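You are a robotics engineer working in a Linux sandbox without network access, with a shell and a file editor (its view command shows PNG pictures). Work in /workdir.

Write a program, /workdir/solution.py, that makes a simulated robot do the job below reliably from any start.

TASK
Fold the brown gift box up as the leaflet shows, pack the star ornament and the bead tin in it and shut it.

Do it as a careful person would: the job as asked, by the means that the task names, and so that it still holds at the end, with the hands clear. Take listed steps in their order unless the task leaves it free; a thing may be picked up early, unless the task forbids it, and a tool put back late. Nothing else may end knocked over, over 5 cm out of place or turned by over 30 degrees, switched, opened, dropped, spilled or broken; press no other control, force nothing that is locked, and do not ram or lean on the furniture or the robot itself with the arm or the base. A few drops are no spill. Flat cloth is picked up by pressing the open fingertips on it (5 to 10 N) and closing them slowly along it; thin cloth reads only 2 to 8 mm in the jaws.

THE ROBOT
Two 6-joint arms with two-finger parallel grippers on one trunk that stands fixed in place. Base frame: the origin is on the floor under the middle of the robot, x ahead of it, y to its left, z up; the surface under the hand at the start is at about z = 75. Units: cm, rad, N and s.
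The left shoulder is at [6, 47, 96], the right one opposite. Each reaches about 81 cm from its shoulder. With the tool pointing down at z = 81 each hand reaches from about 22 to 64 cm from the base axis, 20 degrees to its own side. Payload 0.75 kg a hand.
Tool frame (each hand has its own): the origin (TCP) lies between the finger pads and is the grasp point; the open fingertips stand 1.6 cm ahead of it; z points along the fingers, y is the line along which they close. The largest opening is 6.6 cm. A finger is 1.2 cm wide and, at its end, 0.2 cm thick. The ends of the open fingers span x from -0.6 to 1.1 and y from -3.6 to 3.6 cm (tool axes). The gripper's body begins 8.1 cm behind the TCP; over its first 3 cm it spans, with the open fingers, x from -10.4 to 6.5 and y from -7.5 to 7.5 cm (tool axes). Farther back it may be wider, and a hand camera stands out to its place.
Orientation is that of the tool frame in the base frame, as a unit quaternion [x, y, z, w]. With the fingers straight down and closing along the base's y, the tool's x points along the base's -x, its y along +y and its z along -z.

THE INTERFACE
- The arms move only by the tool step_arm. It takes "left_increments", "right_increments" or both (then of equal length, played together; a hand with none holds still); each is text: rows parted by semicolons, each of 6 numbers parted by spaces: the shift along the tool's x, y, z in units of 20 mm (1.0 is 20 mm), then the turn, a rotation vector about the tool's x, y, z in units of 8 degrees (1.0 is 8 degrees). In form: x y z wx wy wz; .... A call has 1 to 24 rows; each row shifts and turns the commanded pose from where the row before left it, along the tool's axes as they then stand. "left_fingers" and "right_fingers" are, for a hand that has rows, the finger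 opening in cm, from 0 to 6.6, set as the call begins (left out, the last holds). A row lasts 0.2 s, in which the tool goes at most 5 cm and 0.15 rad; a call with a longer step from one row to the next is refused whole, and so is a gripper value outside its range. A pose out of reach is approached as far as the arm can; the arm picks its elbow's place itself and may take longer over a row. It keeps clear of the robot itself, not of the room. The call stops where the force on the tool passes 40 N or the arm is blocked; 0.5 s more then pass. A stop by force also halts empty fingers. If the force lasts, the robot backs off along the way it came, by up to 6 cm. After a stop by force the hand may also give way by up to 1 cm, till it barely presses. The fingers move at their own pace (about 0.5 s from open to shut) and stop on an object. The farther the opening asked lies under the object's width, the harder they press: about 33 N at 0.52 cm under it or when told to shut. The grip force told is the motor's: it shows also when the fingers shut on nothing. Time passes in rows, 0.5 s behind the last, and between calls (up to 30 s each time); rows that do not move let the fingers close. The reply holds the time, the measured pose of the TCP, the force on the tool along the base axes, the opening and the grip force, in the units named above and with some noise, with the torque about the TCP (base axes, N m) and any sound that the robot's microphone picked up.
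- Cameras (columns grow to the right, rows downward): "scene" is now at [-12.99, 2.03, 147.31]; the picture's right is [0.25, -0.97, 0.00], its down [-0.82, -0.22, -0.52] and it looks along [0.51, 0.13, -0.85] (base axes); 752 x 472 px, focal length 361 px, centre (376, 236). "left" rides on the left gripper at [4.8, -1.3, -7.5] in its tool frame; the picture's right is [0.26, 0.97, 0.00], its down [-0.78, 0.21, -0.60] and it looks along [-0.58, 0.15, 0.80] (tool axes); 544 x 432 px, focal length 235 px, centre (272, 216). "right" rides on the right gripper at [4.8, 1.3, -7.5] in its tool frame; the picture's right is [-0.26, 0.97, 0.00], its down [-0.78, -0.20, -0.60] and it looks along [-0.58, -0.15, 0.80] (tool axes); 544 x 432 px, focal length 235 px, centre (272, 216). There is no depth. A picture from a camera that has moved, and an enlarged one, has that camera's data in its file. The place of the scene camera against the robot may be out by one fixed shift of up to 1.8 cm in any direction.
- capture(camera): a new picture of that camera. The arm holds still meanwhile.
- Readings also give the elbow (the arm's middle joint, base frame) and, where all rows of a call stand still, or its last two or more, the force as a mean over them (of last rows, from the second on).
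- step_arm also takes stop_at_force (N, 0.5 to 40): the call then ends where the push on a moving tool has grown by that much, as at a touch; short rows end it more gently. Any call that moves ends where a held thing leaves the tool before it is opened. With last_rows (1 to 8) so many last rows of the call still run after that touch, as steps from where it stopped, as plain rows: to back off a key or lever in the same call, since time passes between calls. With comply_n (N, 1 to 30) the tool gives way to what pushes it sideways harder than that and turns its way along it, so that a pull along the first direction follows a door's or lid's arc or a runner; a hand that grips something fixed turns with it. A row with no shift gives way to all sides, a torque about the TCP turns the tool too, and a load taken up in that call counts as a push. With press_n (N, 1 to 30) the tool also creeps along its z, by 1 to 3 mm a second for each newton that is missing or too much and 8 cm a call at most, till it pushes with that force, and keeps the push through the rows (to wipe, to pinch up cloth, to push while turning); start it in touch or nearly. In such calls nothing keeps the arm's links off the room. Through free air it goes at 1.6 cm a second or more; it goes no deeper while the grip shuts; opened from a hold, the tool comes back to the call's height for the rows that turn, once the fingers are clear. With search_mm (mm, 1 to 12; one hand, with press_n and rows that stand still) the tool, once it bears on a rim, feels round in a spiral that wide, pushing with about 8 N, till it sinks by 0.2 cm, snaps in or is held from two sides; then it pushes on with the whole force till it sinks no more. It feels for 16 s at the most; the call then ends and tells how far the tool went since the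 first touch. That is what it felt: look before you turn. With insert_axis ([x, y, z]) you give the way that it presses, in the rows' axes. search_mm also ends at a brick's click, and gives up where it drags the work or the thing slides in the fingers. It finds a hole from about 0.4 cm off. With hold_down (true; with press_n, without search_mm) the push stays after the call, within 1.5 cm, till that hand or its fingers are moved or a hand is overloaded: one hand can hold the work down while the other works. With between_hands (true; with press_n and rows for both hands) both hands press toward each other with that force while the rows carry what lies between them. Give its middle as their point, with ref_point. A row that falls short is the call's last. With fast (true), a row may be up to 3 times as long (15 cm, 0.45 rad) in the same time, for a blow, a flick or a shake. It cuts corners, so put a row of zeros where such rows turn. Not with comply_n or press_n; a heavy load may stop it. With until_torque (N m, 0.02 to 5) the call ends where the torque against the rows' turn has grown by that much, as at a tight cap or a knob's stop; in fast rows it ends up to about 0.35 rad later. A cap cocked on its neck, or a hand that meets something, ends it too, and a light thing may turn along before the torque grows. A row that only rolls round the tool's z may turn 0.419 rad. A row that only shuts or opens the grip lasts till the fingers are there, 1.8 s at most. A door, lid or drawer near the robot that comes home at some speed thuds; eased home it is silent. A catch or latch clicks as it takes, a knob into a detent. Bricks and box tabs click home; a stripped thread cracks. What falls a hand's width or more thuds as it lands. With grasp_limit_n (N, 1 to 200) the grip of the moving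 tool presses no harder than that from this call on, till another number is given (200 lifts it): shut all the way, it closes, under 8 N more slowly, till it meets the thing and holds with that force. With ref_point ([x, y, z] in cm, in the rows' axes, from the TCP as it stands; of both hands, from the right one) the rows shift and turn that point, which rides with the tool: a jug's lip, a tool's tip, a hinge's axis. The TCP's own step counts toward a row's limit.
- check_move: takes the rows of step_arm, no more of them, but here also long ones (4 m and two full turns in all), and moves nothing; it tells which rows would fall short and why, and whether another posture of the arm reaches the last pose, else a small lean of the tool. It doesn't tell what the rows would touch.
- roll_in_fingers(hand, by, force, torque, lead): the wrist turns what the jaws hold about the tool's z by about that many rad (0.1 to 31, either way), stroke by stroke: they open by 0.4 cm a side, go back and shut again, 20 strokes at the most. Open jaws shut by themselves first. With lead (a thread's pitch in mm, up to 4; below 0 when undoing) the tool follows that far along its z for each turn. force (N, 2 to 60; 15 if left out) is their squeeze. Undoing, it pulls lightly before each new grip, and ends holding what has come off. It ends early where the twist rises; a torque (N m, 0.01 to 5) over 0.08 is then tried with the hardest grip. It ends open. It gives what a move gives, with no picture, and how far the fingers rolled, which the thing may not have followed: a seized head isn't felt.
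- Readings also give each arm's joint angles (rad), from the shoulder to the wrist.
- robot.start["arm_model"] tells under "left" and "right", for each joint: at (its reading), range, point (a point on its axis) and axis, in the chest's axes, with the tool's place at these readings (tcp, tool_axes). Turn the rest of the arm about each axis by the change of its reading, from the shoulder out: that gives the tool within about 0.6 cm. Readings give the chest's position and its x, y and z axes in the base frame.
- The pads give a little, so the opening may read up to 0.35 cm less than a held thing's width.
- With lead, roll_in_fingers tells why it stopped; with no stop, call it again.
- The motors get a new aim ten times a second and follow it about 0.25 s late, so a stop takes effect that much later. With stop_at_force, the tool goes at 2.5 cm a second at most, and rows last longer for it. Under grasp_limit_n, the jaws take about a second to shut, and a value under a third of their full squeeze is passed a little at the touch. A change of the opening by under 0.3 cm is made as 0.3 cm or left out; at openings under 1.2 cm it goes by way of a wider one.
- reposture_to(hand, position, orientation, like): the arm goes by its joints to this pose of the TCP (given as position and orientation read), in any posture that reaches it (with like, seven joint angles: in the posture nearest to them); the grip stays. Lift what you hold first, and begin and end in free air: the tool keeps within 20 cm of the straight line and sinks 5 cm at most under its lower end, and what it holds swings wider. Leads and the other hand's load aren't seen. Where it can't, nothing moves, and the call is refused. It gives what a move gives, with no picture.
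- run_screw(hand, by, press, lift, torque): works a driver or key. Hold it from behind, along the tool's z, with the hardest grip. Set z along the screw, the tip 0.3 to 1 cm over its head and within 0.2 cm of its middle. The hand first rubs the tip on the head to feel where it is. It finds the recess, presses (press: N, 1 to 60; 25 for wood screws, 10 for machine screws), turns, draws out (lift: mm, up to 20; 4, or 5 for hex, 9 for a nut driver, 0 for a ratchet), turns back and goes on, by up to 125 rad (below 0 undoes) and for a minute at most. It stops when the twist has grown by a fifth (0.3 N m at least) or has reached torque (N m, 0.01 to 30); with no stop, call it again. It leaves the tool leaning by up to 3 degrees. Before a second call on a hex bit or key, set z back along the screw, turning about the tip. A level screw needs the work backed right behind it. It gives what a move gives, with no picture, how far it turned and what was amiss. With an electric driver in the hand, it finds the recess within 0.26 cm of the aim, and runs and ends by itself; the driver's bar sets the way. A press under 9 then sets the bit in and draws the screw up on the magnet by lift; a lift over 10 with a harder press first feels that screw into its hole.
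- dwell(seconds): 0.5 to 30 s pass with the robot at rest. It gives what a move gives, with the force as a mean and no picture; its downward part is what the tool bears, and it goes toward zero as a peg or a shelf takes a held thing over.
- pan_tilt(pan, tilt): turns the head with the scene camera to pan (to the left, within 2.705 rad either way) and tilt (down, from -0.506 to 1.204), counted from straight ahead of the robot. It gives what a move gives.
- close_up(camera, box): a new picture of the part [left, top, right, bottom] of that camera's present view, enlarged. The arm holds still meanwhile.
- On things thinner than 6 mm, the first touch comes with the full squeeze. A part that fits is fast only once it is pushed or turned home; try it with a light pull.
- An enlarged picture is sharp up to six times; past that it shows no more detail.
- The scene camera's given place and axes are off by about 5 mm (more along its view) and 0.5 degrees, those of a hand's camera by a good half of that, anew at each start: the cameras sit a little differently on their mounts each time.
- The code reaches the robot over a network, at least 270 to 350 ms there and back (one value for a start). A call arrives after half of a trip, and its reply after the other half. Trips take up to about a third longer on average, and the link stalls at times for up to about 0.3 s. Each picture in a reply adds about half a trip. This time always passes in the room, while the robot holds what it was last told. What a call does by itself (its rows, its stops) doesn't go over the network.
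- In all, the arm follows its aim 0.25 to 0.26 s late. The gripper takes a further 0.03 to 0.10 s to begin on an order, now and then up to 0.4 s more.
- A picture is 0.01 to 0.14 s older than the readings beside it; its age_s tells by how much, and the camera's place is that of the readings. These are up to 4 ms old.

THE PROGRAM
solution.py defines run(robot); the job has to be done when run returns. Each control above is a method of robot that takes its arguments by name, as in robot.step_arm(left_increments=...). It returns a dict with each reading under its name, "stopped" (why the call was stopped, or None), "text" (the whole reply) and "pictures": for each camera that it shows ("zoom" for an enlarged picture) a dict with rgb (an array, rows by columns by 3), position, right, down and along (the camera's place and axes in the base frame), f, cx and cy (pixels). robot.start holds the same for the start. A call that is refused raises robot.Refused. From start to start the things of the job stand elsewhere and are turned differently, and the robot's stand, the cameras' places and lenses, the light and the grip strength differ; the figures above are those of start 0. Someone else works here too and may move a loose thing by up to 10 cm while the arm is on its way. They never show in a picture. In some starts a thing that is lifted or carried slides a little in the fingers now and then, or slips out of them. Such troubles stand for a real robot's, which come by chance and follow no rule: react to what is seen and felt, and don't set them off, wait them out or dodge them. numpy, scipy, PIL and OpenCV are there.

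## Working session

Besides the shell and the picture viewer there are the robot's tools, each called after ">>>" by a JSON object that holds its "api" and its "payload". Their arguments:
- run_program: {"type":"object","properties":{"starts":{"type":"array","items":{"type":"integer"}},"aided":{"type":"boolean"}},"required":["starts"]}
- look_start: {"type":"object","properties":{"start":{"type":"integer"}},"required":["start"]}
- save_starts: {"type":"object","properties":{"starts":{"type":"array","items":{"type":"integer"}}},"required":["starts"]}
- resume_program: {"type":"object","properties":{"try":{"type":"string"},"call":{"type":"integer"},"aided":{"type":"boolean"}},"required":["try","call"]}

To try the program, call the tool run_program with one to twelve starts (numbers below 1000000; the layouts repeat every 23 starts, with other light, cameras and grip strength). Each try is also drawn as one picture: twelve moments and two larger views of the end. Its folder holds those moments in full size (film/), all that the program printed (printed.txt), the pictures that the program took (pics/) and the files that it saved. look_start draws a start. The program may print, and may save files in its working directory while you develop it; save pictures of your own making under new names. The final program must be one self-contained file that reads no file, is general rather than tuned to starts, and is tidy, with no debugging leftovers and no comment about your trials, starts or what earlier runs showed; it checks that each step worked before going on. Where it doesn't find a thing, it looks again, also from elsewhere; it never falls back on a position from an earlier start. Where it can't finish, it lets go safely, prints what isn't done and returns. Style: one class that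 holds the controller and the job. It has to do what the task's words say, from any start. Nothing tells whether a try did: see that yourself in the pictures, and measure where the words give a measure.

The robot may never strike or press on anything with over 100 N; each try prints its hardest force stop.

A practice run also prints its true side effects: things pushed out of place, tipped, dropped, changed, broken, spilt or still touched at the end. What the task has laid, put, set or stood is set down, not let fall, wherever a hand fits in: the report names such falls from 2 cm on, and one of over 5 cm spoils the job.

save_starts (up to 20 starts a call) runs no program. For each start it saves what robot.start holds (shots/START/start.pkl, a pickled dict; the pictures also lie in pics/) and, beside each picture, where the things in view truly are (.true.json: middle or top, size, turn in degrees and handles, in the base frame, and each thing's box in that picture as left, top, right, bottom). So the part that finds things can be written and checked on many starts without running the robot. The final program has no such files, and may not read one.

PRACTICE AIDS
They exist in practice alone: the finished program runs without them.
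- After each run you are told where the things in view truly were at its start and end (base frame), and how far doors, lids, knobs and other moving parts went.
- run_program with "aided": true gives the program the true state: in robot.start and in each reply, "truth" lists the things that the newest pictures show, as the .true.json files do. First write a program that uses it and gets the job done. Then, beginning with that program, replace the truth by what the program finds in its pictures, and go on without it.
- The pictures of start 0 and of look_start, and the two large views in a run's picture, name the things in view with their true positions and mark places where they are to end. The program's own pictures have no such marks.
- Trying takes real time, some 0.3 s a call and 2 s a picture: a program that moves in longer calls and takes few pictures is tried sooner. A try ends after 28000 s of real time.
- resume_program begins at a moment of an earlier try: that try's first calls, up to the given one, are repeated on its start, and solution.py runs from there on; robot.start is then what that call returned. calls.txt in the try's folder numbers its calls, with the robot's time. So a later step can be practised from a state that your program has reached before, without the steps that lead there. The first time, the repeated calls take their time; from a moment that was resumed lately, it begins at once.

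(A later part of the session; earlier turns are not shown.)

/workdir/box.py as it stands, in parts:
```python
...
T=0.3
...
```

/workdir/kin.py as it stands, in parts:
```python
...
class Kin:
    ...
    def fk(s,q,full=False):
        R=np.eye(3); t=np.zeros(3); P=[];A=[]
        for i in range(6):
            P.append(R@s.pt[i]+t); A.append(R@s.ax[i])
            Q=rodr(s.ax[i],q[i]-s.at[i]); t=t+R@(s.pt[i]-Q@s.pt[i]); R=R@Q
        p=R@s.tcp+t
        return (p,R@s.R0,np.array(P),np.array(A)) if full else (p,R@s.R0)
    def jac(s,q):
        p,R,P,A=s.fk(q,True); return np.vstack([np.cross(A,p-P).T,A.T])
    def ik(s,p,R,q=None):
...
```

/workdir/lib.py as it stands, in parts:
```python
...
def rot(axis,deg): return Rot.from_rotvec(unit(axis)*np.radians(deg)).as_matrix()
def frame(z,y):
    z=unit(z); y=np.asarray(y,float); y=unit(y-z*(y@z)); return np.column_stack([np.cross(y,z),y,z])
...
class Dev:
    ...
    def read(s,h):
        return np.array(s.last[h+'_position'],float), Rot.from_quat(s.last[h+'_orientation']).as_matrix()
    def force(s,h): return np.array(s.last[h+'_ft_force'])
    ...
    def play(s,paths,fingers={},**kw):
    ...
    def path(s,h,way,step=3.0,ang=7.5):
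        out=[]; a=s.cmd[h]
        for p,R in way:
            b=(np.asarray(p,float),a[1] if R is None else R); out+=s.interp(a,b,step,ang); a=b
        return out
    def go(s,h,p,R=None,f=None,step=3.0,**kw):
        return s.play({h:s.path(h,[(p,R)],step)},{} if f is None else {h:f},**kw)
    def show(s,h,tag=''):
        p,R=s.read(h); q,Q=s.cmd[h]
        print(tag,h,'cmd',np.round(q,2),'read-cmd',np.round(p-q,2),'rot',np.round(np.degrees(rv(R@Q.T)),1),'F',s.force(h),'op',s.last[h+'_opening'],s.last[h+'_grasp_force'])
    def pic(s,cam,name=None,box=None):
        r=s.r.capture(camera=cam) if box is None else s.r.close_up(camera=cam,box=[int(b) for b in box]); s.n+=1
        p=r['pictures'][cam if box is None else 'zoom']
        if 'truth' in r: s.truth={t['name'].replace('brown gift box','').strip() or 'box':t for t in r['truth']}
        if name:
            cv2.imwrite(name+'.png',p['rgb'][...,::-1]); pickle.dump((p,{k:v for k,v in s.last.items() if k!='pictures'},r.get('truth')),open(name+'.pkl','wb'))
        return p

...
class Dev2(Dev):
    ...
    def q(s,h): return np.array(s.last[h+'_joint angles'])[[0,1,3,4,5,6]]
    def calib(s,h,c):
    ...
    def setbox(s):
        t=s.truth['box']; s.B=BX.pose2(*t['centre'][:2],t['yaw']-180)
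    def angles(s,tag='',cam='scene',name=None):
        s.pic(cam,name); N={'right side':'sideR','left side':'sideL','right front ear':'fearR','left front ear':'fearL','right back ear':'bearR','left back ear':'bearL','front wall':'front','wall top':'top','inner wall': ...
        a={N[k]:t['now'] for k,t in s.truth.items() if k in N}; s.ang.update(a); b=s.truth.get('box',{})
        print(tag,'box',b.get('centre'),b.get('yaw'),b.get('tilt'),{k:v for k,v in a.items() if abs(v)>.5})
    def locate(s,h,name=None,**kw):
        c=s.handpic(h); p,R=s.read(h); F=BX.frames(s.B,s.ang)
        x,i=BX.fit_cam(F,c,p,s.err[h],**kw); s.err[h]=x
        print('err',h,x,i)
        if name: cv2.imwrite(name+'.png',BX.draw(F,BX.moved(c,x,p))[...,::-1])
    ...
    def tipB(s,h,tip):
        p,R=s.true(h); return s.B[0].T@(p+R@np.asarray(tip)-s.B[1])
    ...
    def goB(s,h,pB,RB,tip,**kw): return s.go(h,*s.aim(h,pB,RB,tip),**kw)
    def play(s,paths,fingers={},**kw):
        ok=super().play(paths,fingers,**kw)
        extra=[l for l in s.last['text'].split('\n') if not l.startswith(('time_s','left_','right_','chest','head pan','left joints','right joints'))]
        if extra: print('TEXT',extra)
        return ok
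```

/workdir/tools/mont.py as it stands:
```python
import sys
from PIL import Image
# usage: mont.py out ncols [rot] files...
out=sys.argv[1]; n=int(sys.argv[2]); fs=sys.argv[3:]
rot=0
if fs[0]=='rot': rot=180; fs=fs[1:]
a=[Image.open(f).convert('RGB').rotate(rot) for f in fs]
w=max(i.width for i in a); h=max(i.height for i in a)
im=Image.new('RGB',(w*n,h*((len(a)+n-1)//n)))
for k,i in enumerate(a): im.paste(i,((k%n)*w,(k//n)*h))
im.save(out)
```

```bash
cd /workdir; cat > solution.py <<'E'
import sys; sys.path.insert(0,'/workdir')
from lib import *
def run(robot):
    d=Dev2(robot); log=[]
    D=frame([0,0,-1],[0,1,0])
    d.go('left',[30,45,108],D)
    h='right'; K=d.kin[h]
    for p,R in (([40,-10,88],frame([0,.3,-1],[-1,0,0])),([40,0,86],frame([.4,.7,-1],[0,1,0]))):
        d.go(h,p,R); q0,e=K.ik(*d.cmd[h],d.q(h)); q=q0.copy()
        for j in range(6):
            for a in (.06,-.06,-.03,-.01,0):
                t=q0.copy(); t[j]+=a
                d.play({h:[K.fk(q+(t-q)*k/3) for k in (1,2,3)]+[K.fk(t)]*2}); q=t
                qr,_=K.ik(*d.read(h),q); tau=K.jac(qr).T@np.r_[d.force(h)/100,d.last[h+'_torque']]
                print(j,a,'dq',(1000*(d.q(h)-q)).round(0),(1000*(qr-q)).round(0),'tau',tau)
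                log.append((q,d.q(h),qr,tau))
    pickle.dump(log,open('log.pkl','wb'))
E
cat > tools/out.sh <<'E'
#!/bin/bash
R=$(ls -d /workdir/runs/* | tail -1); echo $R; cut -c1-${1:-220} $R/printed.txt
E
chmod +x tools/out.sh; head -20 runs/006_start0/printed.txt
```

```text
mount left [ 5.06 -1.   -7.68] 0.6710438571509485
mount right [ 4.93  1.59 -7.79] 0.29556684329352834
 box [42.7, -3.7, 75.1] 168.0 0 {}
(array([ 0.65,  0.87,  1.31,  1.  ,  0.86, -1.78]), np.float64(0.000762186380963316))
(array([ 1.17,  0.72,  1.49, -0.44,  0.9 ,  0.08]), np.float64(5.845621385511303e-05))
err right [-0.05  0.67 -0.05 -0.29 -2.03  1.51] {'n': 242, 'tot': 344, 'inl': 239, 'med': 0.15, 'sd': array([0.04, 0.13, 0.09, 0.14, 0.22, 0.14])}
err left [-0.41 -0.08 -0.39  1.55  0.78 -1.48] {'n': 203, 'tot': 403, 'inl': 195, 'med': 0.15, 'sd': array([0.04, 0.03, 0.02, 0.12, 0.1 , 0.15])}
 left cmd [44.54  3.09 77.79] read-cmd [-0.17 -0.4   0.63] rot [-0.2 -0.3 -0.4] F [ 0.1 -0.6  1.8] op 0.0 26.1
[-0.08  5.57  1.63]
 left cmd [44.54  3.09 77.09] read-cmd [-0.31 -0.26  0.36] rot [-0.1  0.1 -0.5] F [-2.2  2.2  1.7] op 0.0 25.6
[-0.25  5.68  0.66]
 left cmd [44.54  3.09 76.49] read-cmd [-0.04 -0.48  0.96] rot [-0.7 -0.1 -0. ] F [-4.2  1.8  6.6] op 0.0 26.0
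[0.07 5.51 0.67]
 left cmd [44.54  3.09 75.89] read-cmd [ 0.22 -0.71  1.5 ] rot [-1.2 -0.4  0. ] F [-3.9  1.1 10.2] op 0.0 26.1
[0.38 5.32 0.61]
 left cmd [44.54  3.09 75.29] read-cmd [ 0.37 -0.9   2.11] rot [-1.8 -0.7  0.1] F [-2.4  1.2 12.3] op 0.0 25.6
[0.58 5.16 0.63]
err left [-0.19 -0.62 -0.57  1.33  0.4  -0.65] {'n': 137, 'tot': 278, 'inl': 104, 'med': 0.37, 'sd': array([0.17, 0.17, 0.05, 0.25, 0.16, 0.39])}
[0.93 4.67 0.46]
 right cmd [31.23 -4.6  78.69] read-cmd [0.14 0.37 0.43] rot [ 0.6 -0.6  0.3] F [-0.4 -1.8  1.6] op 6.59 0.2
```

>>> {"api": "run_program", "payload": {"starts": [0]}}

```text
start 0: the program ran to its end; ended at 120 s after 63 calls; force stops 0; side effects: none; picture: runs/007_start0/film.png
truly, at the start (base frame, cm): brown gift box middle [42.7, -3.7, 75.1], turned 168.0 degrees; star ornament middle [35.1, 19.8, 76.4], turned -58.0 degrees; brown gift box inside top [42.7, -3.9, 75.3], turned 168.0 degrees; bead tin middle [43.7, 23.2, 76.4], turned -68.0 degrees; brown gift box right back ear middle [30.6, -12.1, 75.1], turned to 0.0 degrees (shut 90.0, open 0.0); ornament board middle [39.5, 21.5, 75.3], turned -68.0 degrees; brown gift box right side middle [32.7, -1.6, 75.1], turned to -0.0 degrees (shut 90.0, open 0.0); brown gift box right front ear middle [35.0, 8.9, 75.1], turned to -0.0 degrees (shut 90.0, open 0.0); brown gift box back wall middle [40.5, -14.2, 75.1], turned to -0.0 degrees (shut 90.0, open 0.0); brown gift box inner wall middle [46.1, 12.4, 75.1], turned to 0.0 degrees (shut 90.0, open 0.0); brown gift box right lid wing middle [29.4, -22.6, 75.1], turned to 0.0 degrees (shut 90.0, open 0.0); brown gift box wall top middle [45.5, 9.6, 75.1], turned to -0.0 degrees (shut 90.0, open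 0.0); brown gift box front wall middle [44.9, 6.8, 75.1], turned to -0.0 degrees (shut 90.0, open 0.0); folded yellow t-shirt middle [40.0, 41.5, 78.1], turned -89.0 degrees; brown gift box lid middle [38.4, -24.2, 75.1], turned to 0.0 degrees (shut 90.0, open 0.0); folded red t-shirt middle [41.0, 41.9, 76.0], turned -91.0 degrees
truly, at the end (base frame, cm): brown gift box middle [42.7, -3.7, 75.1], turned 168.0 degrees; star ornament middle [35.1, 19.8, 76.4], turned -58.0 degrees; brown gift box inside top [42.7, -3.9, 75.3], turned 168.0 degrees; bead tin middle [43.7, 23.2, 76.4], turned -68.0 degrees; brown gift box right side middle [32.7, -1.6, 75.1], turned to -0.0 degrees (shut 90.0, open 0.0); brown gift box front wall middle [44.9, 6.8, 75.1], turned to -0.0 degrees (shut 90.0, open 0.0); brown gift box right front ear middle [35.0, 8.9, 75.1], turned to -0.0 degrees (shut 90.0, open 0.0); brown gift box wall top middle [45.5, 9.6, 75.1], turned to -0.0 degrees (shut 90.0, open 0.0); brown gift box inner wall middle [46.1, 12.4, 75.1], turned to 0.0 degrees (shut 90.0, open 0.0); brown gift box left side middle [52.7, -5.8, 75.1], turned to -0.0 degrees (shut 90.0, open 0.0); brown gift box back wall middle [40.5, -14.2, 75.1], turned to -0.0 degrees (shut 90.0, open 0.0); brown gift box right back ear middle [30.6, -12.1, 75.1], turned to 0.0 degrees (shut 90.0, open 0.0); brown gift box left front ear middle [54.9, 4.7, 75.1], turned to -0.0 degrees (shut 90.0, open 0.0); brown gift box left back ear middle [50.5, -16.3, 75.1], turned to 0.0 degrees (shut 90.0, open 0.0); ornament board middle [39.5, 21.5, 75.3], turned -68.0 degrees; brown gift box lid middle [38.4, -24.2, 75.1], turned to 0.0 degrees (shut 90.0, open 0.0)
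truly, parts that move: brown gift box right back ear turns from 90 (shut) to 0 (open) degrees: 0 at the start, 0 to 0 on the way, 0 at the end; brown gift box right side turns from 90 (shut) to 0 (open) degrees: -0 at the start, -0 to -0 on the way, -0 at the end; brown gift box right front ear turns from 90 (shut) to 0 (open) degrees: -0 at the start, -0 to -0 on the way, -0 at the end; brown gift box back wall turns from 90 (shut) to 0 (open) degrees: -0 at the start, -0 to -0 on the way, -0 at the end; brown gift box inner wall turns from 90 (shut) to 0 (open) degrees: 0 at the start, 0 to 0 on the way, 0 at the end; brown gift box right lid wing turns from 90 (shut) to 0 (open) degrees: 0 at the start, 0 to 0 on the way, 0 at the end; brown gift box wall top turns from 90 (shut) to 0 (open) degrees: -0 at the start, -0 to -0 on the way, -0 at the end; brown gift box front wall turns from 90 (shut) to 0 (open) degrees: -0 at the start, -0 to -0 on the way, -0 at the end
3.] tau [-0.08 -0.6  -0.39  0.08 -0.1   0.07]
1 -0.01 dq [ -3.  -3.   2.  11.   7. -10.] [ -3.  -3.   2.  12.   5. -10.] tau [ 0.16 -0.33  0.53  0.04  0.3   0.05]
1 0 dq [-3. -6.  0. 10.  8. -6.] [-3. -5. -3.  6. 11. -2.] tau [ 0.1  -0.16  0.28  0.04  0.2   0.04]
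2 0.06 dq [-3. -5. -6. -3.  7.  1.] [-3. -5. -7.  2.  6. -2.] tau [-0.75 -0.46 -0.84 -0.06 -0.4  -0.  ]
2 -0.06 dq [-3. -5.  2.  8. 10. -4.] [-3. -5.  2. 11.  9. -8.] tau [ 0.34 -0.32  1.15  0.03  0.65  0.04]
2 -0.03 dq [ -3.  -5. -14.  10.  10.  -6.] [ -3.  -5. -13.  10.   9.  -7.] tau [ 0.32 -1.19 -1.04  0.11 -0.38  0.04]
2 -0.01 dq [-3. -5. -6. -1. -2. -1.] [-3. -4. -7.  2. -2. -3.] tau [ 0.2  -0.55 -0.34  0.01 -0.11 -0.03]
2 0 dq [-3. -3. -9. -1.  8. -6.] [-3. -4. -9. -3. 10. -3.] tau [ 0.36 -0.03  0.05  0.03  0.02 -0.01]
3 0.06 dq [-3. -3. -9. -3.  7. -1.] [-3. -3. -8.  1.  7. -5.] tau [ 0.4  -0.37 -0.16 -0.06  0.02 -0.1 ]
3 -0.06 dq [ -1.  -3.  -7.   9.   7. -11.] [-2. -3. -9.  2.  9. -5.] tau [-0.39 -0.36  0.12 -0.08  0.1  -0.03]
3 -0.03 dq [ -1.  -3.  -7.  10.  10. -10.] [ -3.  -2.  -7.  12.   8. -14.] tau [-0.26 -0.29  0.04  0.01  0.1   0.03]
3 -0.01 dq [ -1.  -1.  -7.  21.   8. -24.] [ -3.  -2.  -8.  25.  11. -27.] tau [ 0.2  -0.76 -0.5   0.03 -0.18 -0.01]
3 0 dq [ -1.  -1.  -5.   6.   5. -13.] [ -3.  -1.  -8.   5.   8. -13.] tau [-0.14 -0.55 -0.23 -0.03 -0.03 -0.03]
4 0.06 dq [ -1.  -1.  -7.  13.   8. -10.] [ -3.  -0.  -7.  14.   8. -13.] tau [ 0.07 -0.53 -0.08  0.02  0.04  0.01]
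4 -0.06 dq [ -1.   1.  -7.  15.  11. -15.] [ -3.  -0.  -6.  16.  10. -18.] tau [-0.27 -0.18  0.13 -0.08  0.11 -0.05]
4 -0.03 dq [ -1.   1.  -5.  20.  -0. -25.] [ -2.  -0.  -6.  14.   2. -18.] tau [-0.12 -0.23 -0.39 -0.03 -0.2  -0.02]
4 -0.01 dq [ -1.   1.  -5.   4.  11. -13.] [ -2.   0.  -6.   4.  13. -12.] tau [-0.54 -0.17  0.77 -0.12  0.33 -0.03]
4 0 dq [ -1.   1.  -5.   8.   8. -15.] [ -3.   1.  -6.  12.   9. -20.] tau [-0.36 -0.21  0.24 -0.07  0.15 -0.02]
5 0.06 dq [ -1.   1.  -5.   6.  10. -10.] [-2.  1. -6.  3. 11. -9.] tau [-0.14  0.22  0.46 -0.08  0.18 -0.05]
5 -0.06 dq [-1.  1. -5. 15.  7. -9.] [ -3.   1.  -6.  17.   6. -11.] tau [ 0.15 -0.19 -0.28  0.04 -0.07  0.01]
5 -0.03 dq [-1.  1. -5.  1.  7. -6.] [ -3.   1.  -6.   8.   9. -13.] tau [ 0.25 -0.37 -0.18 -0.01 -0.05 -0.04]
5 -0.01 dq [ -1.   1.  -5.  13.   7. -17.] [ -3.   2.  -6.  16.   7. -20.] tau [ 0.41 -0.27 -0.22  0.   -0.05 -0.05]
5 0 dq [ -1.   1.  -4.  10.   7. -20.] [ -3.   1.  -4.  13.   5. -24.] tau [ 0.1  -0.   -0.02 -0.07  0.01 -0.08]
```

```bash
cd /workdir; tools/out.sh | head -42
```

```text
/workdir/runs/007_start0
0 0.06 dq [-2. -6. -7.  6.  8.  0.] [-3. -6. -7.  7.  8.  1.] tau [ 0.02 -0.29 -0.46  0.08 -0.18  0.01]
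0 -0.06 dq [-2. -4. -5.  8.  5. -1.] [-3. -2. -7.  8.  8. -0.] tau [ 0.54 -0.53 -0.29  0.23 -0.02  0.04]
0 -0.03 dq [-4. -4.  0.  8.  3. -3.] [-4. -4. -1.  7.  5. -1.] tau [ 0.03 -0.59 -0.33  0.07 -0.02  0.04]
0 -0.01 dq [-2. -4.  0.  6.  5. -3.] [-3. -4.  1.  6.  5. -2.] tau [-0.17 -0.12 -0.14 -0.02 -0.1   0.02]
0 0 dq [-3. -4.  0.  9.  7. -1.] [-4. -4. -0.  9.  7. -0.] tau [ 0.2  -0.28  0.3   0.04  0.31  0.  ]
1 0.06 dq [ -1. -12.   0.   9.   1.  -5.] [ -3. -10.  -2.  10.   4.  -4.] tau [ 0.38 -0.02  0.29  0.04  0.25 -0.04]
1 -0.06 dq [-3. 16.  0.  6.  1. -3.] [-3. 15.  2.  8.  2. -5.] tau [-0.13  0.5  -0.54 -0.01 -0.54 -0.  ]
1 -0.03 dq [ -1. -12.   4.   9.  -4.  -3.] [ -2. -11.   1.   9.  -1.  -4.] tau [ 0.39 -0.86 -0.28  0.14  0.18 -0.04]
1 -0.01 dq [ -1. -10.   4.   8.   3.  -5.] [ -2. -11.   3.   9.   2.  -6.] tau [ 0.25 -0.51 -0.09  0.11  0.2   0.  ]
1 0 dq [ -1. -13.   4.  11.  -2.  -5.] [ -2. -13.   2.  12.  -1.  -5.] tau [ 0.25 -0.97 -0.59  0.17  0.02  0.02]
2 0.06 dq [-1. -8. -6.  4.  5. -3.] [-2. -7. -7.  5.  6. -3.] tau [-0.26 -0.57 -0.14 -0.11  0.05 -0.02]
2 -0.06 dq [-1. -8.  6.  8.  5. -3.] [-2. -7.  5.  8.  5. -2.] tau [-0.13  0.09  0.58 -0.07  0.38  0.03]
2 -0.03 dq [-1. -8. -7.  2.  5. -3.] [-2. -6. -8.  3.  6. -3.] tau [-0.18 -1.17 -0.81  0.05 -0.13 -0.03]
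2 -0.01 dq [-1. -6. -4.  4.  1. -3.] [-2. -6. -6.  4.  4. -3.] tau [ 0.06 -0.59 -0.62  0.06 -0.19 -0.01]
2 0 dq [-1. -6. -5.  6.  1. -3.] [-1. -3. -7.  6.  5. -3.] tau [ 0.24 -0.27  0.12  0.02  0.16 -0.02]
3 0.06 dq [-1. -4. -5. -2. 10. -1.] [-2. -3. -6. -2. 12. -2.] tau [ 0.34  0.36  1.3  -0.12  0.73 -0.07]
3 -0.06 dq [-1. -4. -5.  3.  8. -1.] [-1. -3. -5.  4.  7. -1.] tau [-0.    0.07  0.54  0.01  0.32  0.05]
3 -0.03 dq [-1. -2. -5. -3.  7. -1.] [-1. -3. -6. -3.  7. -1.] tau [ 0.01 -0.32 -0.28 -0.02 -0.03 -0.04]
3 -0.01 dq [-1. -2. -3.  4.  5. -7.] [-1. -2. -5.  4.  6. -5.] tau [-0.36 -0.55 -0.83  0.04 -0.4   0.02]
3 0 dq [-1. -2. -2.  4.  5. -3.] [-1. -2. -3.  5.  6. -4.] tau [ 0.16 -0.43 -0.29  0.09 -0.05  0.01]
4 0.06 dq [-1. -2. -2.  4. -3. -3.] [-1. -3. -1.  7. -4. -5.] tau [ 0.03 -0.92 -1.18  0.15 -0.52  0.  ]
4 -0.06 dq [-1. -2. -2.  4.  9. -5.] [-1. -2. -2.  5.  9. -5.] tau [ 0.2   0.16  1.   -0.04  0.67  0.02]
4 -0.03 dq [-1. -2. -2.  6.  5. -5.] [-1. -2. -3.  6.  6. -2.] tau [-0.23 -0.4   0.07 -0.11  0.15 -0.04]
4 -0.01 dq [-1. -2. -3.  4.  8. -3.] [-2. -1. -4.  4.  9. -5.] tau [-0.03  0.46  0.96 -0.12  0.48 -0.03]
4 0 dq [-1. -2. -3.  1.  1. -3.] [-2. -0. -5.  4.  4. -7.] tau [-0.05  0.04  0.02 -0.04 -0.01 -0.02]
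5 0.06 dq [ -1.  -2.  -3.   8.   5. -18.] [ -0.  -1.  -3.   7.   6. -17.] tau [-0.24 -0.17  0.17 -0.18  0.17 -0.07]
5 -0.06 dq [-1. -2. -3.  8.  1. -3.] [-0. -1. -3.  6.  2.  1.] tau [ 0.37 -0.27 -0.1   0.22  0.09  0.08]
5 -0.03 dq [ -1.  -1.  -3.   9.   7. -17.] [ -1.  -1.  -3.  10.   7. -17.] tau [ 0.21  0.27  0.11 -0.01  0.03 -0.06]
5 -0.01 dq [ -1.  -1.  -2.   6.   1. -14.] [ -0.  -2.  -1.   6.   1. -13.] tau [-0.72 -0.19  0.04 -0.31  0.07 -0.08]
5 0 dq [-1. -1. -2.  4. 12. -7.] [-1. -0. -3.  4. 14. -5.] tau [ 0.15  0.2   0.67 -0.02  0.37 -0.04]
0 0.06 dq [ -4. -10.   5.  11.  -0. -10.] [ -4. -10.   6.   8.  -3.  -5.] tau [-0.58 -0.38 -0.14 -0.03 -0.09  0.02]
0 -0.06 dq [ 1. -5.  3.  4.  8. -4.] [ 1. -5.  1.  0. 11. -0.] tau [ 0.45 -0.33  0.77  0.02  0.46  0.01]
0 -0.03 dq [-6. -5.  3. 10.  7. -8.] [-6. -5.  3.  7.  6. -5.] tau [0.59 0.08 0.5  0.09 0.28 0.04]
0 -0.01 dq [-3. -5.  2.  1.  8. -1.] [-5. -5.  1.  6. 10. -6.] tau [-0.   -0.17  0.63 -0.09  0.35 -0.06]
0 0 dq [-3. -5.  2. -4.  1.  1.] [-3. -5.  2. -1.  2. -1.] tau [-0.3  -0.46 -0.24 -0.05 -0.06 -0.04]
1 0.06 dq [-1. -5.  2. -3.  7.  8.] [-3. -5. -0. -3.  8.  7.] tau [ 0.25 -0.45  0.33  0.03  0.28  0.03]
1 -0.06 dq [ -3.  15.   2.  17.   5. -18.] [ -3.  15.   2.  18.   5. -18.] tau [ 0.16  0.62 -0.79  0.09 -0.44  0.05]
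1 -0.03 dq [ -3. -10.   2.  29.   7. -27.] [ -4.  -8.   1.  34.   7. -33.] tau [-0.08 -0.6  -0.39  0.08 -0.1   0.07]
1 -0.01 dq [ -3.  -3.   2.  11.   7. -10.] [ -3.  -3.   2.  12.   5. -10.] tau [ 0.16 -0.33  0.53  0.04  0.3   0.05]
1 0 dq [-3. -6.  0. 10.  8. -6.] [-3. -5. -3.  6. 11. -2.] tau [ 0.1  -0.16  0.28  0.04  0.2   0.04]
2 0.06 dq [-3. -5. -6. -3.  7.  1.] [-3. -5. -7.  2.  6. -2.] tau [-0.75 -0.46 -0.84 -0.06 -0.4  -0.  ]
```

```bash
cd /workdir
cat > solution.py <<'E'
import sys; sys.path.insert(0,'/workdir')
from lib import *
def run(robot):
    d=Dev2(robot)
    for h in ('left','right'): d.calib(h,robot.start['pictures'][h])
    d.angles(); d.setbox()
    RL=frame([0,-1,-1],[1,0,0]); tipL=[.38,0,1.6]
    a=np.radians(20); RR=frame([np.sin(a),0,-np.cos(a)],[-1,0,0]); tipR=[.38,3.33,1.6]
    d.goB('right',[-13.8,-3,3],RR,tipR); d.locate('right')
    d.goB('left',[-2,4,3],RL,tipL,f=0); d.locate('left')
    d.goB('left',[-2,4,-2],RL,tipL,step=1); d.show('left')
    for push in (1.5,2.5):
        d.angles(); d.setbox()
        d.goB('right',[-13.5,-1,2],RR,tipR); d.locate('right')
        d.goB('right',[-13.5,-1,-.3],RR,tipR,step=.7); d.show('right'); print(d.tipB('right',tipR))
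        d.goB('right',[-12.77+push,-1,-.1],RR,tipR,step=.5); d.show('right'); print(d.tipB('right',tipR))
        for z in (.5,1,1.5,2,3):
            d.goB('right',[-12.77+push,-1,z],RR,tipR,step=.3); d.show('right',z); print(d.tipB('right',tipR)); d.angles(cam='right',name=f'a{push}_{z}')
        d.goB('right',[-14,-1,3],RR,tipR); d.angles()
        if d.ang['sideR']>3: break
E
```

```text
(no output)
```

>>> {"api": "run_program", "payload": {"starts": [0], "aided": true}}

```text
start 0: the program ran to its end; ended at 44 s after 40 calls; force stops 0; side effects: gift box is still touched; picture: runs/008_start0/film.png
truly, at the start (base frame, cm): brown gift box middle [42.7, -3.7, 75.1], turned 168.0 degrees; star ornament middle [35.1, 19.8, 76.4], turned -58.0 degrees; brown gift box inside top [42.7, -3.9, 75.3], turned 168.0 degrees; bead tin middle [43.7, 23.2, 76.4], turned -68.0 degrees; brown gift box right back ear middle [30.6, -12.1, 75.1], turned to 0.0 degrees (shut 90.0, open 0.0); ornament board middle [39.5, 21.5, 75.3], turned -68.0 degrees; brown gift box right side middle [32.7, -1.6, 75.1], turned to -0.0 degrees (shut 90.0, open 0.0); brown gift box right front ear middle [35.0, 8.9, 75.1], turned to -0.0 degrees (shut 90.0, open 0.0); brown gift box back wall middle [40.5, -14.2, 75.1], turned to -0.0 degrees (shut 90.0, open 0.0); brown gift box inner wall middle [46.1, 12.4, 75.1], turned to 0.0 degrees (shut 90.0, open 0.0); brown gift box right lid wing middle [29.4, -22.6, 75.1], turned to 0.0 degrees (shut 90.0, open 0.0); brown gift box wall top middle [45.5, 9.6, 75.1], turned to -0.0 degrees (shut 90.0, open 0.0); brown gift box front wall middle [44.9, 6.8, 75.1], turned to -0.0 degrees (shut 90.0, open 0.0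); folded yellow t-shirt middle [40.0, 41.5, 78.1], turned -89.0 degrees; brown gift box lid middle [38.4, -24.2, 75.1], turned to 0.0 degrees (shut 90.0, open 0.0); folded red t-shirt middle [41.0, 41.9, 76.0], turned -91.0 degrees
truly, at the end (base frame, cm): brown gift box middle [43.4, -4.0, 75.1], turned 169.0 degrees; star ornament middle [35.1, 19.8, 76.4], turned -58.0 degrees; brown gift box inside top [43.3, -4.2, 75.3], turned 169.0 degrees; bead tin middle [43.7, 23.2, 76.4], turned -68.0 degrees; brown gift box right side middle [33.3, -2.1, 75.2], turned to 0.8 degrees (shut 90.0, open 0.0); brown gift box front wall middle [45.4, 6.5, 75.2], turned to 0.1 degrees (shut 90.0, open 0.0); brown gift box wall top middle [45.9, 9.4, 75.2], turned to -0.0 degrees (shut 90.0, open 0.0); brown gift box right front ear middle [35.4, 8.5, 75.2], turned to 0.0 degrees (shut 90.0, open 0.0); brown gift box right back ear middle [31.3, -12.6, 75.2], turned to 0.0 degrees (shut 90.0, open 0.0); brown gift box left side middle [53.4, -5.9, 75.2], turned to 0.0 degrees (shut 90.0, open 0.0); brown gift box inner wall middle [46.4, 12.2, 75.2], turned to -0.0 degrees (shut 90.0, open 0.0); brown gift box left front ear middle [55.4, 4.6, 75.2], turned to 0.1 degrees (shut 90.0, open 0.0); brown gift box back wall middle [41.4, -14.6, 75.1], turned to 0.0 degrees (shut 90.0, open 0.0); brown gift box left back ear middle [51.4, -16.4, 75.2], turned to 0.1 degrees (shut 90.0, open 0.0); brown gift box right lid wing middle [30.4, -23.2, 75.1], turned to 0.0 degrees (shut 90.0, open 0.0); ornament board middle [39.5, 21.5, 75.3], turned -68.0 degrees
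truly, parts that move: brown gift box right back ear turns from 90 (shut) to 0 (open) degrees: 0 at the start, 0 to 0 on the way, 0 at the end; brown gift box right side turns from 90 (shut) to 0 (open) degrees: -0 at the start, -0 to 2 on the way, 0.8 at the end; brown gift box right front ear turns from 90 (shut) to 0 (open) degrees: -0 at the start, -0 to -0 on the way, 0 at the end; brown gift box back wall turns from 90 (shut) to 0 (open) degrees: -0 at the start, -0 to -0 on the way, 0 at the end; brown gift box inner wall turns from 90 (shut) to 0 (open) degrees: 0 at the start, 0 to 0 on the way, -0 at the end; brown gift box right lid wing turns from 90 (shut) to 0 (open) degrees: 0 at the start, 0 to 0 on the way, 0 at the end; brown gift box wall top turns from 90 (shut) to 0 (open) degrees: -0 at the start, -0 to -0 on the way, -0 at the end; brown gift box front wall turns from 90 (shut) to 0 (open) degrees: -0 at the start, -0 to 0.1 on the way, 0.1 at the end
4 0.  0.2] F [-1.3 -1.7  1.2] op 6.59 0.0
[-13.51  -0.79   0.21]
 right cmd [34.27 -3.43 77.63] read-cmd [-1.31  0.59  0.28] rot [0.4 0.5 0.9] F [-5.4 -3.8  1. ] op 6.59 0.0
[-12.69  -0.72   0.2 ]
0.5 right cmd [34.27 -3.43 78.23] read-cmd [-0.1  -0.    0.02] rot [ 0.1  0.1 -0.4] F [-2.1 -3.2  1. ] op 6.59 0.1
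[-11.38  -1.     0.53]
 box [42.9, -4.0, 75.1] 168.0 0 {}
1 right cmd [34.27 -3.43 78.73] read-cmd [-0.1  -0.1  -0.41] rot [-0.4  0.4 -0.3] F [-1.6 -1.5 -1.6] op 6.59 0.0
[-11.36  -1.13   0.6 ]
 box [42.9, -4.0, 75.1] 168.0 0 {}
1.5 right cmd [34.27 -3.43 79.23] read-cmd [-0.15 -0.21 -0.88] rot [-0.6  0.5 -0.3] F [-1.  -0.7 -2.1] op 6.59 0.1
[-11.39  -1.26   0.64]
 box [42.9, -4.0, 75.1] 168.0 0 {}
2 right cmd [34.27 -3.43 79.73] read-cmd [-0.16 -0.26 -1.12] rot [-0.8  0.6 -0.3] F [-0.7  0.8 -1.9] op 6.59 0.1
[-11.39  -1.32   0.9 ]
 box [42.9, -4.0, 75.1] 168.0 0 {}
3 right cmd [34.27 -3.43 80.73] read-cmd [-0.17 -0.33 -1.07] rot [-0.9  0.7 -0.2] F [-0.2  1.7 -3.4] op 6.59 0.1
[-11.39  -1.4    1.96]
 box [42.9, -4.0, 75.1] 168.0 0 {}
 box [42.9, -4.0, 75.1] 168.0 0 {}
 box [42.9, -4.0, 75.1] 168.0 0 {}
err right [ 0.01  0.61 -0.06 -0.4  -2.    1.15] {'n': 176, 'tot': 313, 'inl': 171, 'med': 0.17, 'sd': array([0.04, 0.13, 0.12, 0.2 , 0.3 , 0.15])}
 right cmd [32.08 -2.94 77.4 ] read-cmd [-0.05  0.21  0.47] rot [ 0.1 -0.2  0.5] F [-0.2 -0.6  1.2] op 6.59 0.0
[-13.58  -0.82   0.16]
 right cmd [35.24 -3.61 77.6 ] read-cmd [-2.2   0.91  0.09] rot [-0.6  0.9  1.9] F [-10.6  -7.    4.5] op 6.59 0.3
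[-12.63  -0.69   0.03]
0.5 right cmd [35.24 -3.61 78.2 ] read-cmd [-2.12  0.88 -0.48] rot [-0.6  1.   1.9] F [-9.  -3.1  0.1] op 6.59 0.4
[-12.55  -0.7    0.06]
 box [43.1, -3.9, 75.1] 168.0 0 {}
1 right cmd [35.24 -3.61 78.7 ] read-cmd [-2.03  0.82 -0.89] rot [-0.7  0.9  1.7] F [-5.1  1.1 -1.3] op 6.59 0.0
[-12.44  -0.73   0.15]
 box [43.1, -3.9, 75.1] 168.0 0 {'sideR': 1.3}
1.5 right cmd [35.24 -3.61 79.2 ] read-cmd [-1.88  0.62 -1.28] rot [-1.   1.2  1.5] F [-4.   2.3 -2.7] op 6.59 0.0
[-12.27  -0.91   0.27]
 box [43.3, -4.0, 75.1] 169.0 0 {'sideR': 2.0}
2 right cmd [35.24 -3.61 79.7 ] read-cmd [-0.24 -0.31 -1.07] rot [-1.1  0.7 -0.1] F [ 0.2  0.3 -1.9] op 6.59 0.1
[-10.46  -1.4    0.96]
 box [43.4, -4.0, 75.1] 169.0 0 {'sideR': 0.8}
3 right cmd [35.24 -3.61 80.7 ] read-cmd [ 0.04 -0.46 -1.26] rot [-1.2  0.6 -0.4] F [ 0.2  0.2 -2.3] op 6.59 0.0
[-10.15  -1.48   1.76]
 box [43.4, -4.0, 75.1] 169.0 0 {'sideR': 0.8}
 box [43.4, -4.0, 75.1] 169.0 0 {'sideR': 0.8}
```

```bash
cd /workdir; tools/out.sh | head -30
```

```text
/workdir/runs/008_start0
mount left [ 5.06 -1.   -7.68] 0.6710438571509485
mount right [ 4.93  1.59 -7.79] 0.29556684329352834
 box [42.7, -3.7, 75.1] 168.0 0 {}
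err right [-0.1   0.65 -0.1  -0.5  -1.91  1.66] {'n': 243, 'tot': 344, 'inl': 239, 'med': 0.16, 'sd': array([0.04, 0.13, 0.09, 0.14, 0.22, 0.14])}
err left [-0.4  -0.07 -0.38  1.58  0.64 -1.42] {'n': 161, 'tot': 380, 'inl': 160, 'med': 0.11, 'sd': array([0.05, 0.03, 0.03, 0.16, 0.11, 0.14])}
 left cmd [42.16  1.54 74.78] read-cmd [ 0.52 -1.28  2.59] rot [-2.4 -0.8  0.3] F [-1.9  1.9 16.7] op 0.0 26.1
 box [42.9, -4.0, 75.1] 168.0 0 {}
err right [ 0.    0.63 -0.09 -0.27 -1.88  1.16] {'n': 179, 'tot': 312, 'inl': 174, 'med': 0.19, 'sd': array([0.04, 0.12, 0.11, 0.2 , 0.29, 0.15])}
 right cmd [32.09 -2.97 77.43] read-cmd [0.04 0.2  0.51] rot [0.4 0.  0.2] F [-1.3 -1.7  1.2] op 6.59 0.0
[-13.51  -0.79   0.21]
 right cmd [34.27 -3.43 77.63] read-cmd [-1.31  0.59  0.28] rot [0.4 0.5 0.9] F [-5.4 -3.8  1. ] op 6.59 0.0
[-12.69  -0.72   0.2 ]
0.5 right cmd [34.27 -3.43 78.23] read-cmd [-0.1  -0.    0.02] rot [ 0.1  0.1 -0.4] F [-2.1 -3.2  1. ] op 6.59 0.1
[-11.38  -1.     0.53]
 box [42.9, -4.0, 75.1] 168.0 0 {}
1 right cmd [34.27 -3.43 78.73] read-cmd [-0.1  -0.1  -0.41] rot [-0.4  0.4 -0.3] F [-1.6 -1.5 -1.6] op 6.59 0.0
[-11.36  -1.13   0.6 ]
 box [42.9, -4.0, 75.1] 168.0 0 {}
1.5 right cmd [34.27 -3.43 79.23] read-cmd [-0.15 -0.21 -0.88] rot [-0.6  0.5 -0.3] F [-1.  -0.7 -2.1] op 6.59 0.1
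[-11.39  -1.26   0.64]
 box [42.9, -4.0, 75.1] 168.0 0 {}
2 right cmd [34.27 -3.43 79.73] read-cmd [-0.16 -0.26 -1.12] rot [-0.8  0.6 -0.3] F [-0.7  0.8 -1.9] op 6.59 0.1
[-11.39  -1.32   0.9 ]
 box [42.9, -4.0, 75.1] 168.0 0 {}
3 right cmd [34.27 -3.43 80.73] read-cmd [-0.17 -0.33 -1.07] rot [-0.9  0.7 -0.2] F [-0.2  1.7 -3.4] op 6.59 0.1
[-11.39  -1.4    1.96]
 box [42.9, -4.0, 75.1] 168.0 0 {}
 box [42.9, -4.0, 75.1] 168.0 0 {}
 box [42.9, -4.0, 75.1] 168.0 0 {}
```

```bash
cd /workdir; cat > solution.py <<'E'
import sys; sys.path.insert(0,'/workdir')
from lib import *
def run(robot):
    d=Dev2(robot)
    for h in ('left','right'): d.calib(h,robot.start['pictures'][h])
    d.angles(); d.setbox()
    RL=frame([0,-1,-1],[1,0,0]); tipL=[.38,0,1.6]
    a=np.radians(20); RR=frame([np.sin(a),0,-np.cos(a)],[-1,0,0]); tipR=[.38,3.33,1.6]
    d.goB('right',[-13.8,-3,3],RR,tipR); d.locate('right')
    d.goB('left',[-2,2,3],RL,tipL,f=0); d.locate('left')
    d.goB('left',[-2,2,-3.2],RL,tipL,step=1); d.show('left')
    for push in (2.5,3.5):
        d.angles(); d.setbox()
        d.goB('right',[-13.5,-1,2],RR,tipR); d.locate('right')
        d.goB('right',[-13.5,-1,-.5],RR,tipR,step=.7); d.show('right'); print(d.tipB('right',tipR))
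        d.goB('right',[-12.77+push,-1,-.1],RR,tipR,step=.5); d.show('right'); print(d.tipB('right',tipR))
        d.pic('right',f'a{push}',box=[300,120,390,192])
        d.goB('right',[-12.77+push,-1,3.5],RR,tipR,step=1.2); d.show('right'); print(d.tipB('right',tipR)); d.angles(cam='right',name=f'b{push}')
        d.goB('right',[-14,-1,3],RR,tipR); d.angles()
        if d.ang['sideR']>3: break
E
```

```text
(no output)
```

>>> {"api": "run_program", "payload": {"starts": [0], "aided": true}}

```text
start 0: the program ran to its end; ended at 32 s after 26 calls; force stops 0; side effects: gift box is still touched; picture: runs/009_start0/film.png
truly, at the start (base frame, cm): brown gift box middle [42.7, -3.7, 75.1], turned 168.0 degrees; star ornament middle [35.1, 19.8, 76.4], turned -58.0 degrees; brown gift box inside top [42.7, -3.9, 75.3], turned 168.0 degrees; bead tin middle [43.7, 23.2, 76.4], turned -68.0 degrees; brown gift box right back ear middle [30.6, -12.1, 75.1], turned to 0.0 degrees (shut 90.0, open 0.0); ornament board middle [39.5, 21.5, 75.3], turned -68.0 degrees; brown gift box right side middle [32.7, -1.6, 75.1], turned to -0.0 degrees (shut 90.0, open 0.0); brown gift box right front ear middle [35.0, 8.9, 75.1], turned to -0.0 degrees (shut 90.0, open 0.0); brown gift box back wall middle [40.5, -14.2, 75.1], turned to -0.0 degrees (shut 90.0, open 0.0); brown gift box inner wall middle [46.1, 12.4, 75.1], turned to 0.0 degrees (shut 90.0, open 0.0); brown gift box right lid wing middle [29.4, -22.6, 75.1], turned to 0.0 degrees (shut 90.0, open 0.0); brown gift box wall top middle [45.5, 9.6, 75.1], turned to -0.0 degrees (shut 90.0, open 0.0); brown gift box front wall middle [44.9, 6.8, 75.1], turned to -0.0 degrees (shut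 90.0, open 0.0); folded yellow t-shirt middle [40.0, 41.5, 78.1], turned -89.0 degrees; brown gift box lid middle [38.4, -24.2, 75.1], turned to 0.0 degrees (shut 90.0, open 0.0); folded red t-shirt middle [41.0, 41.9, 76.0], turned -91.0 degrees
truly, at the end (base frame, cm): brown gift box middle [43.4, -4.1, 75.1], turned 168.0 degrees; star ornament middle [35.1, 19.8, 76.4], turned -58.0 degrees; brown gift box inside top [43.4, -4.3, 75.3], turned 168.0 degrees; bead tin middle [43.7, 23.2, 76.4], turned -68.0 degrees; brown gift box right side middle [33.4, -2.0, 75.2], turned to 1.2 degrees (shut 90.0, open 0.0); brown gift box front wall middle [45.6, 6.4, 75.2], turned to 0.1 degrees (shut 90.0, open 0.0); brown gift box right back ear middle [31.3, -12.4, 75.2], turned to 0.1 degrees (shut 90.0, open 0.0); brown gift box left side middle [53.4, -6.2, 75.2], turned to 0.1 degrees (shut 90.0, open 0.0); brown gift box wall top middle [46.2, 9.2, 75.2], turned to -0.0 degrees (shut 90.0, open 0.0); brown gift box right front ear middle [35.7, 8.5, 75.2], turned to 0.1 degrees (shut 90.0, open 0.0); brown gift box back wall middle [41.2, -14.6, 75.1], turned to 0.1 degrees (shut 90.0, open 0.0); brown gift box inner wall middle [46.8, 12.0, 75.2], turned to -0.0 degrees (shut 90.0, open 0.0); brown gift box left back ear middle [51.2, -16.6, 75.2], turned to 0.4 degrees (shut 90.0, open 0.0); brown gift box right lid wing middle [30.1, -23.0, 75.2], turned to 0.0 degrees (shut 90.0, open 0.0); brown gift box lid middle [39.1, -24.6, 75.2], turned to -0.1 degrees (shut 90.0, open 0.0); ornament board middle [39.5, 21.5, 75.3], turned -68.0 degrees
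truly, parts that move: brown gift box right back ear turns from 90 (shut) to 0 (open) degrees: 0 at the start, 0 to 0.1 on the way, 0.1 at the end; brown gift box right side turns from 90 (shut) to 0 (open) degrees: -0 at the start, -0 to 1.2 on the way, 1.2 at the end; brown gift box right front ear turns from 90 (shut) to 0 (open) degrees: -0 at the start, -0 to 0.1 on the way, 0.1 at the end; brown gift box back wall turns from 90 (shut) to 0 (open) degrees: -0 at the start, -0 to 0.1 on the way, 0.1 at the end; brown gift box inner wall turns from 90 (shut) to 0 (open) degrees: 0 at the start, 0 to 0 on the way, -0 at the end; brown gift box right lid wing turns from 90 (shut) to 0 (open) degrees: 0 at the start, 0 to 0 on the way, 0 at the end; brown gift box wall top turns from 90 (shut) to 0 (open) degrees: -0 at the start, -0 to -0 on the way, -0 at the end; brown gift box front wall turns from 90 (shut) to 0 (open) degrees: -0 at the start, -0 to 0.1 on the way, 0.1 at the end
mount left [ 5.06 -1.   -7.68] 0.6710438571509485
mount right [ 4.93  1.59 -7.79] 0.29556684329352834
 box [42.7, -3.7, 75.1] 168.0 0 {}
err right [-0.04  0.64 -0.04 -0.39 -2.07  1.46] {'n': 242, 'tot': 344, 'inl': 237, 'med': 0.16, 'sd': array([0.04, 0.13, 0.09, 0.14, 0.22, 0.14])}
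err left [-0.4  -0.04 -0.39  1.81  0.56 -1.43] {'n': 144, 'tot': 330, 'inl': 140, 'med': 0.19, 'sd': array([0.06, 0.05, 0.03, 0.15, 0.14, 0.23])}
 left cmd [41.73 -0.45 73.59] read-cmd [ 1.05 -1.67  3.78] rot [-3.5 -1.7  0.5] F [-0.9  1.2 20.2] op 0.0 26.1
 box [43.0, -4.0, 75.1] 168.0 0 {}
err right [-0.    0.69 -0.07 -0.52 -1.93  1.03] {'n': 176, 'tot': 312, 'inl': 173, 'med': 0.18, 'sd': array([0.04, 0.12, 0.11, 0.2 , 0.29, 0.15])}
 right cmd [32.2  -3.03 77.21] read-cmd [0.07 0.41 0.61] rot [ 0.3 -0.2  0. ] F [ 1.  -0.2  0.6] op 6.59 0.0
[-13.51  -0.57   0.1 ]
 right cmd [35.36 -3.7  77.61] read-cmd [-2.3   0.83  0.09] rot [-0.4  1.   1.8] F [-10.5  -8.4   4.3] op 6.59 0.2
[-12.71  -0.78   0.04]
 right cmd [35.36 -3.7  81.21] read-cmd [-0.31 -0.25 -1.16] rot [-1.   0.8 -0.6] F [ 0.1  1.2 -2. ] op 6.59 0.0
[-10.55  -1.33   2.38]
 box [43.0, -4.0, 75.1] 168.0 0 {}
 box [43.0, -4.0, 75.1] 168.0 0 {}
 box [43.0, -4.0, 75.1] 168.0 0 {}
err right [ 0.    0.67 -0.07 -0.46 -2.06  1.2 ] {'n': 170, 'tot': 306, 'inl': 168, 'med': 0.18, 'sd': array([0.04, 0.12, 0.13, 0.23, 0.32, 0.16])}
 right cmd [32.19 -3.   77.21] read-cmd [0.09 0.44 0.6 ] rot [ 0.8 -0.3  0.3] F [1.1 0.8 2.4] op 6.59 0.1
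[-13.5   -0.53   0.09]
 right cmd [36.33 -3.88 77.61] read-cmd [-2.89  1.41  0.11] rot [0.  1.1 2.3] F [-12.   -5.    2.2] op 6.59 0.5
[-12.42  -0.33   0.06]
 right cmd [36.33 -3.88 81.21] read-cmd [ 0.02 -0.57 -1.2 ] rot [-1.   0.7 -0.5] F [ 0.2  0.1 -2.3] op 6.59 0.1
[-9.16 -1.58  2.33]
 box [43.4, -4.1, 75.1] 168.0 0 {'sideR': 1.2}
 box [43.4, -4.1, 75.1] 168.0 0 {'sideR': 1.2}
```

```bash
cd /workdir; R=runs/009_start0; python3 tools/mont.py /tmp/a.png 2 $R/a2.5.png $R/a3.5.png $R/b3.5.png $R/film/11*.png
```

```text
(no output)
```

View /tmp/a.png

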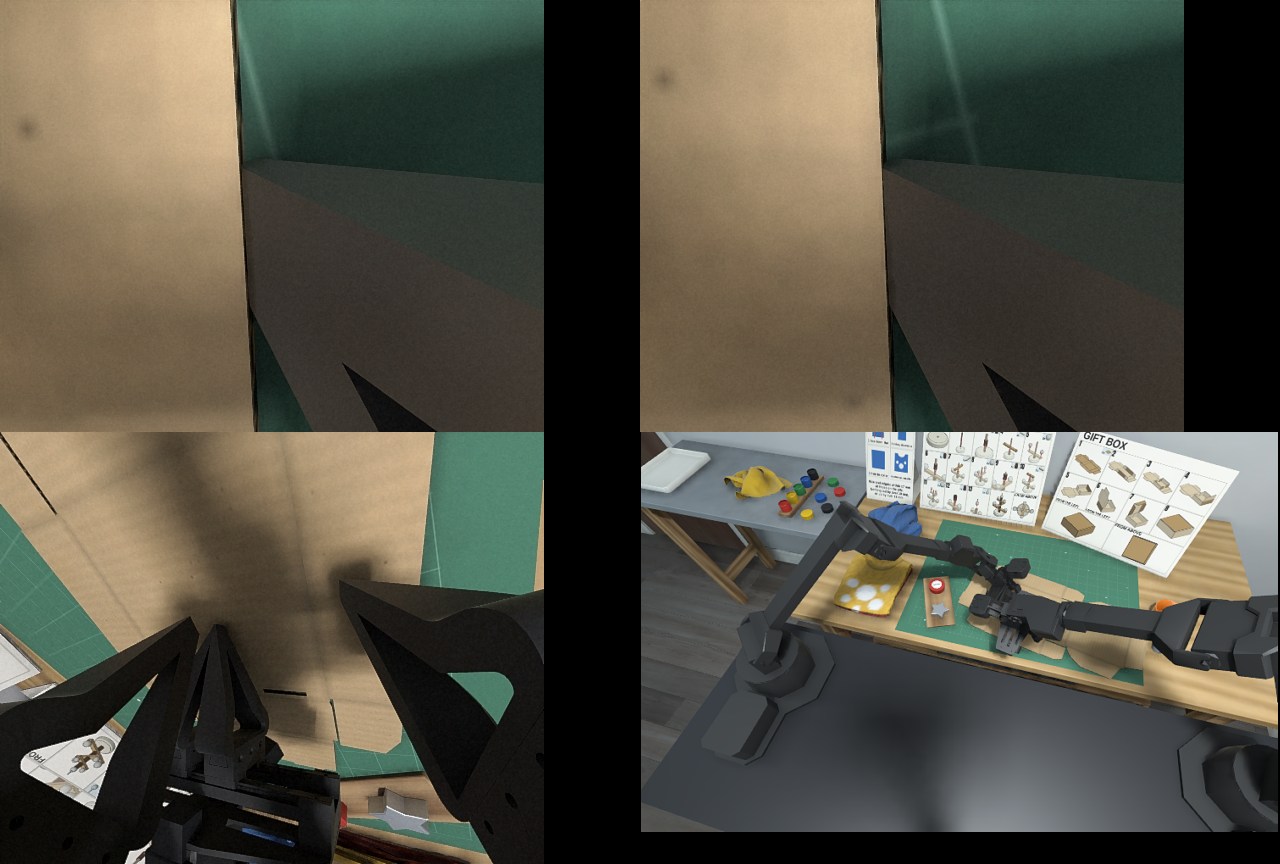

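```bash
cd /workdir; cat > solution.py <<'E'
import sys; sys.path.insert(0,'/workdir')
from lib import *
def run(robot):
    d=Dev2(robot); h='right'; K=d.kin[h]
    for k in ('left','right'): d.calib(k,robot.start['pictures'][k])
    d.angles(); d.setbox()
    d.go('left',[30,40,108])
    def RR(a): return rot([0,1,0],-a)@frame([0,0,-1],[-1,0,0])
    inn=[.38,-3.33,1.6]; out=[.38,3.33,1.6]
    def rep(tag):
        qc,_=K.ik(*d.cmd[h],d.q(h)); tau=K.jac(qc).T@np.r_[d.force(h)/100,d.last[h+'_torque']*np.array(1.)]
        J=K.jac(qc); tau=J[:3].T@d.force(h)/100+J[3:].T@d.last[h+'_torque']
        print(tag,'in',d.tipB(h,[.38,-d.last[h+'_opening']/2,1.6]),'out',d.tipB(h,[.38,d.last[h+'_opening']/2,1.6]),'F',d.force(h),d.last[h+'_opening'],d.last[h+'_grasp_force'],'dq',(1000*(d.q(h)-qc)).round(0),'tau',tau)
    d.goB(h,[-6.6,-1,2],RR(2),inn); d.locate(h); rep('above')
    d.goB(h,[-6.6,-1,.3],RR(2),inn,step=.7); d.locate(h); rep('near')
    d.goB(h,[-6.6,-1,-1.1],RR(2),inn,step=.5); rep('press'); d.locate(h); rep('press')
    d.play({h:[d.cmd[h]]*6},{h:0},grasp_limit_n=6); rep('shut')
    for a in (-2,-6,-12,-20,-30,-40):
        d.goB(h,[-6.6,-1,-1.1],RR(a),inn); rep(a); d.angles(cam=h,name=f'a{-a}')
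    d.play({h:[d.cmd[h]]*3},{h:6.6}); rep('open'); d.angles(cam=h)
    d.goB(h,[-6.6,-1,-1.1],RR(0),inn); rep('back'); d.angles(cam=h,name='b')
E
```

```text
(no output)
```

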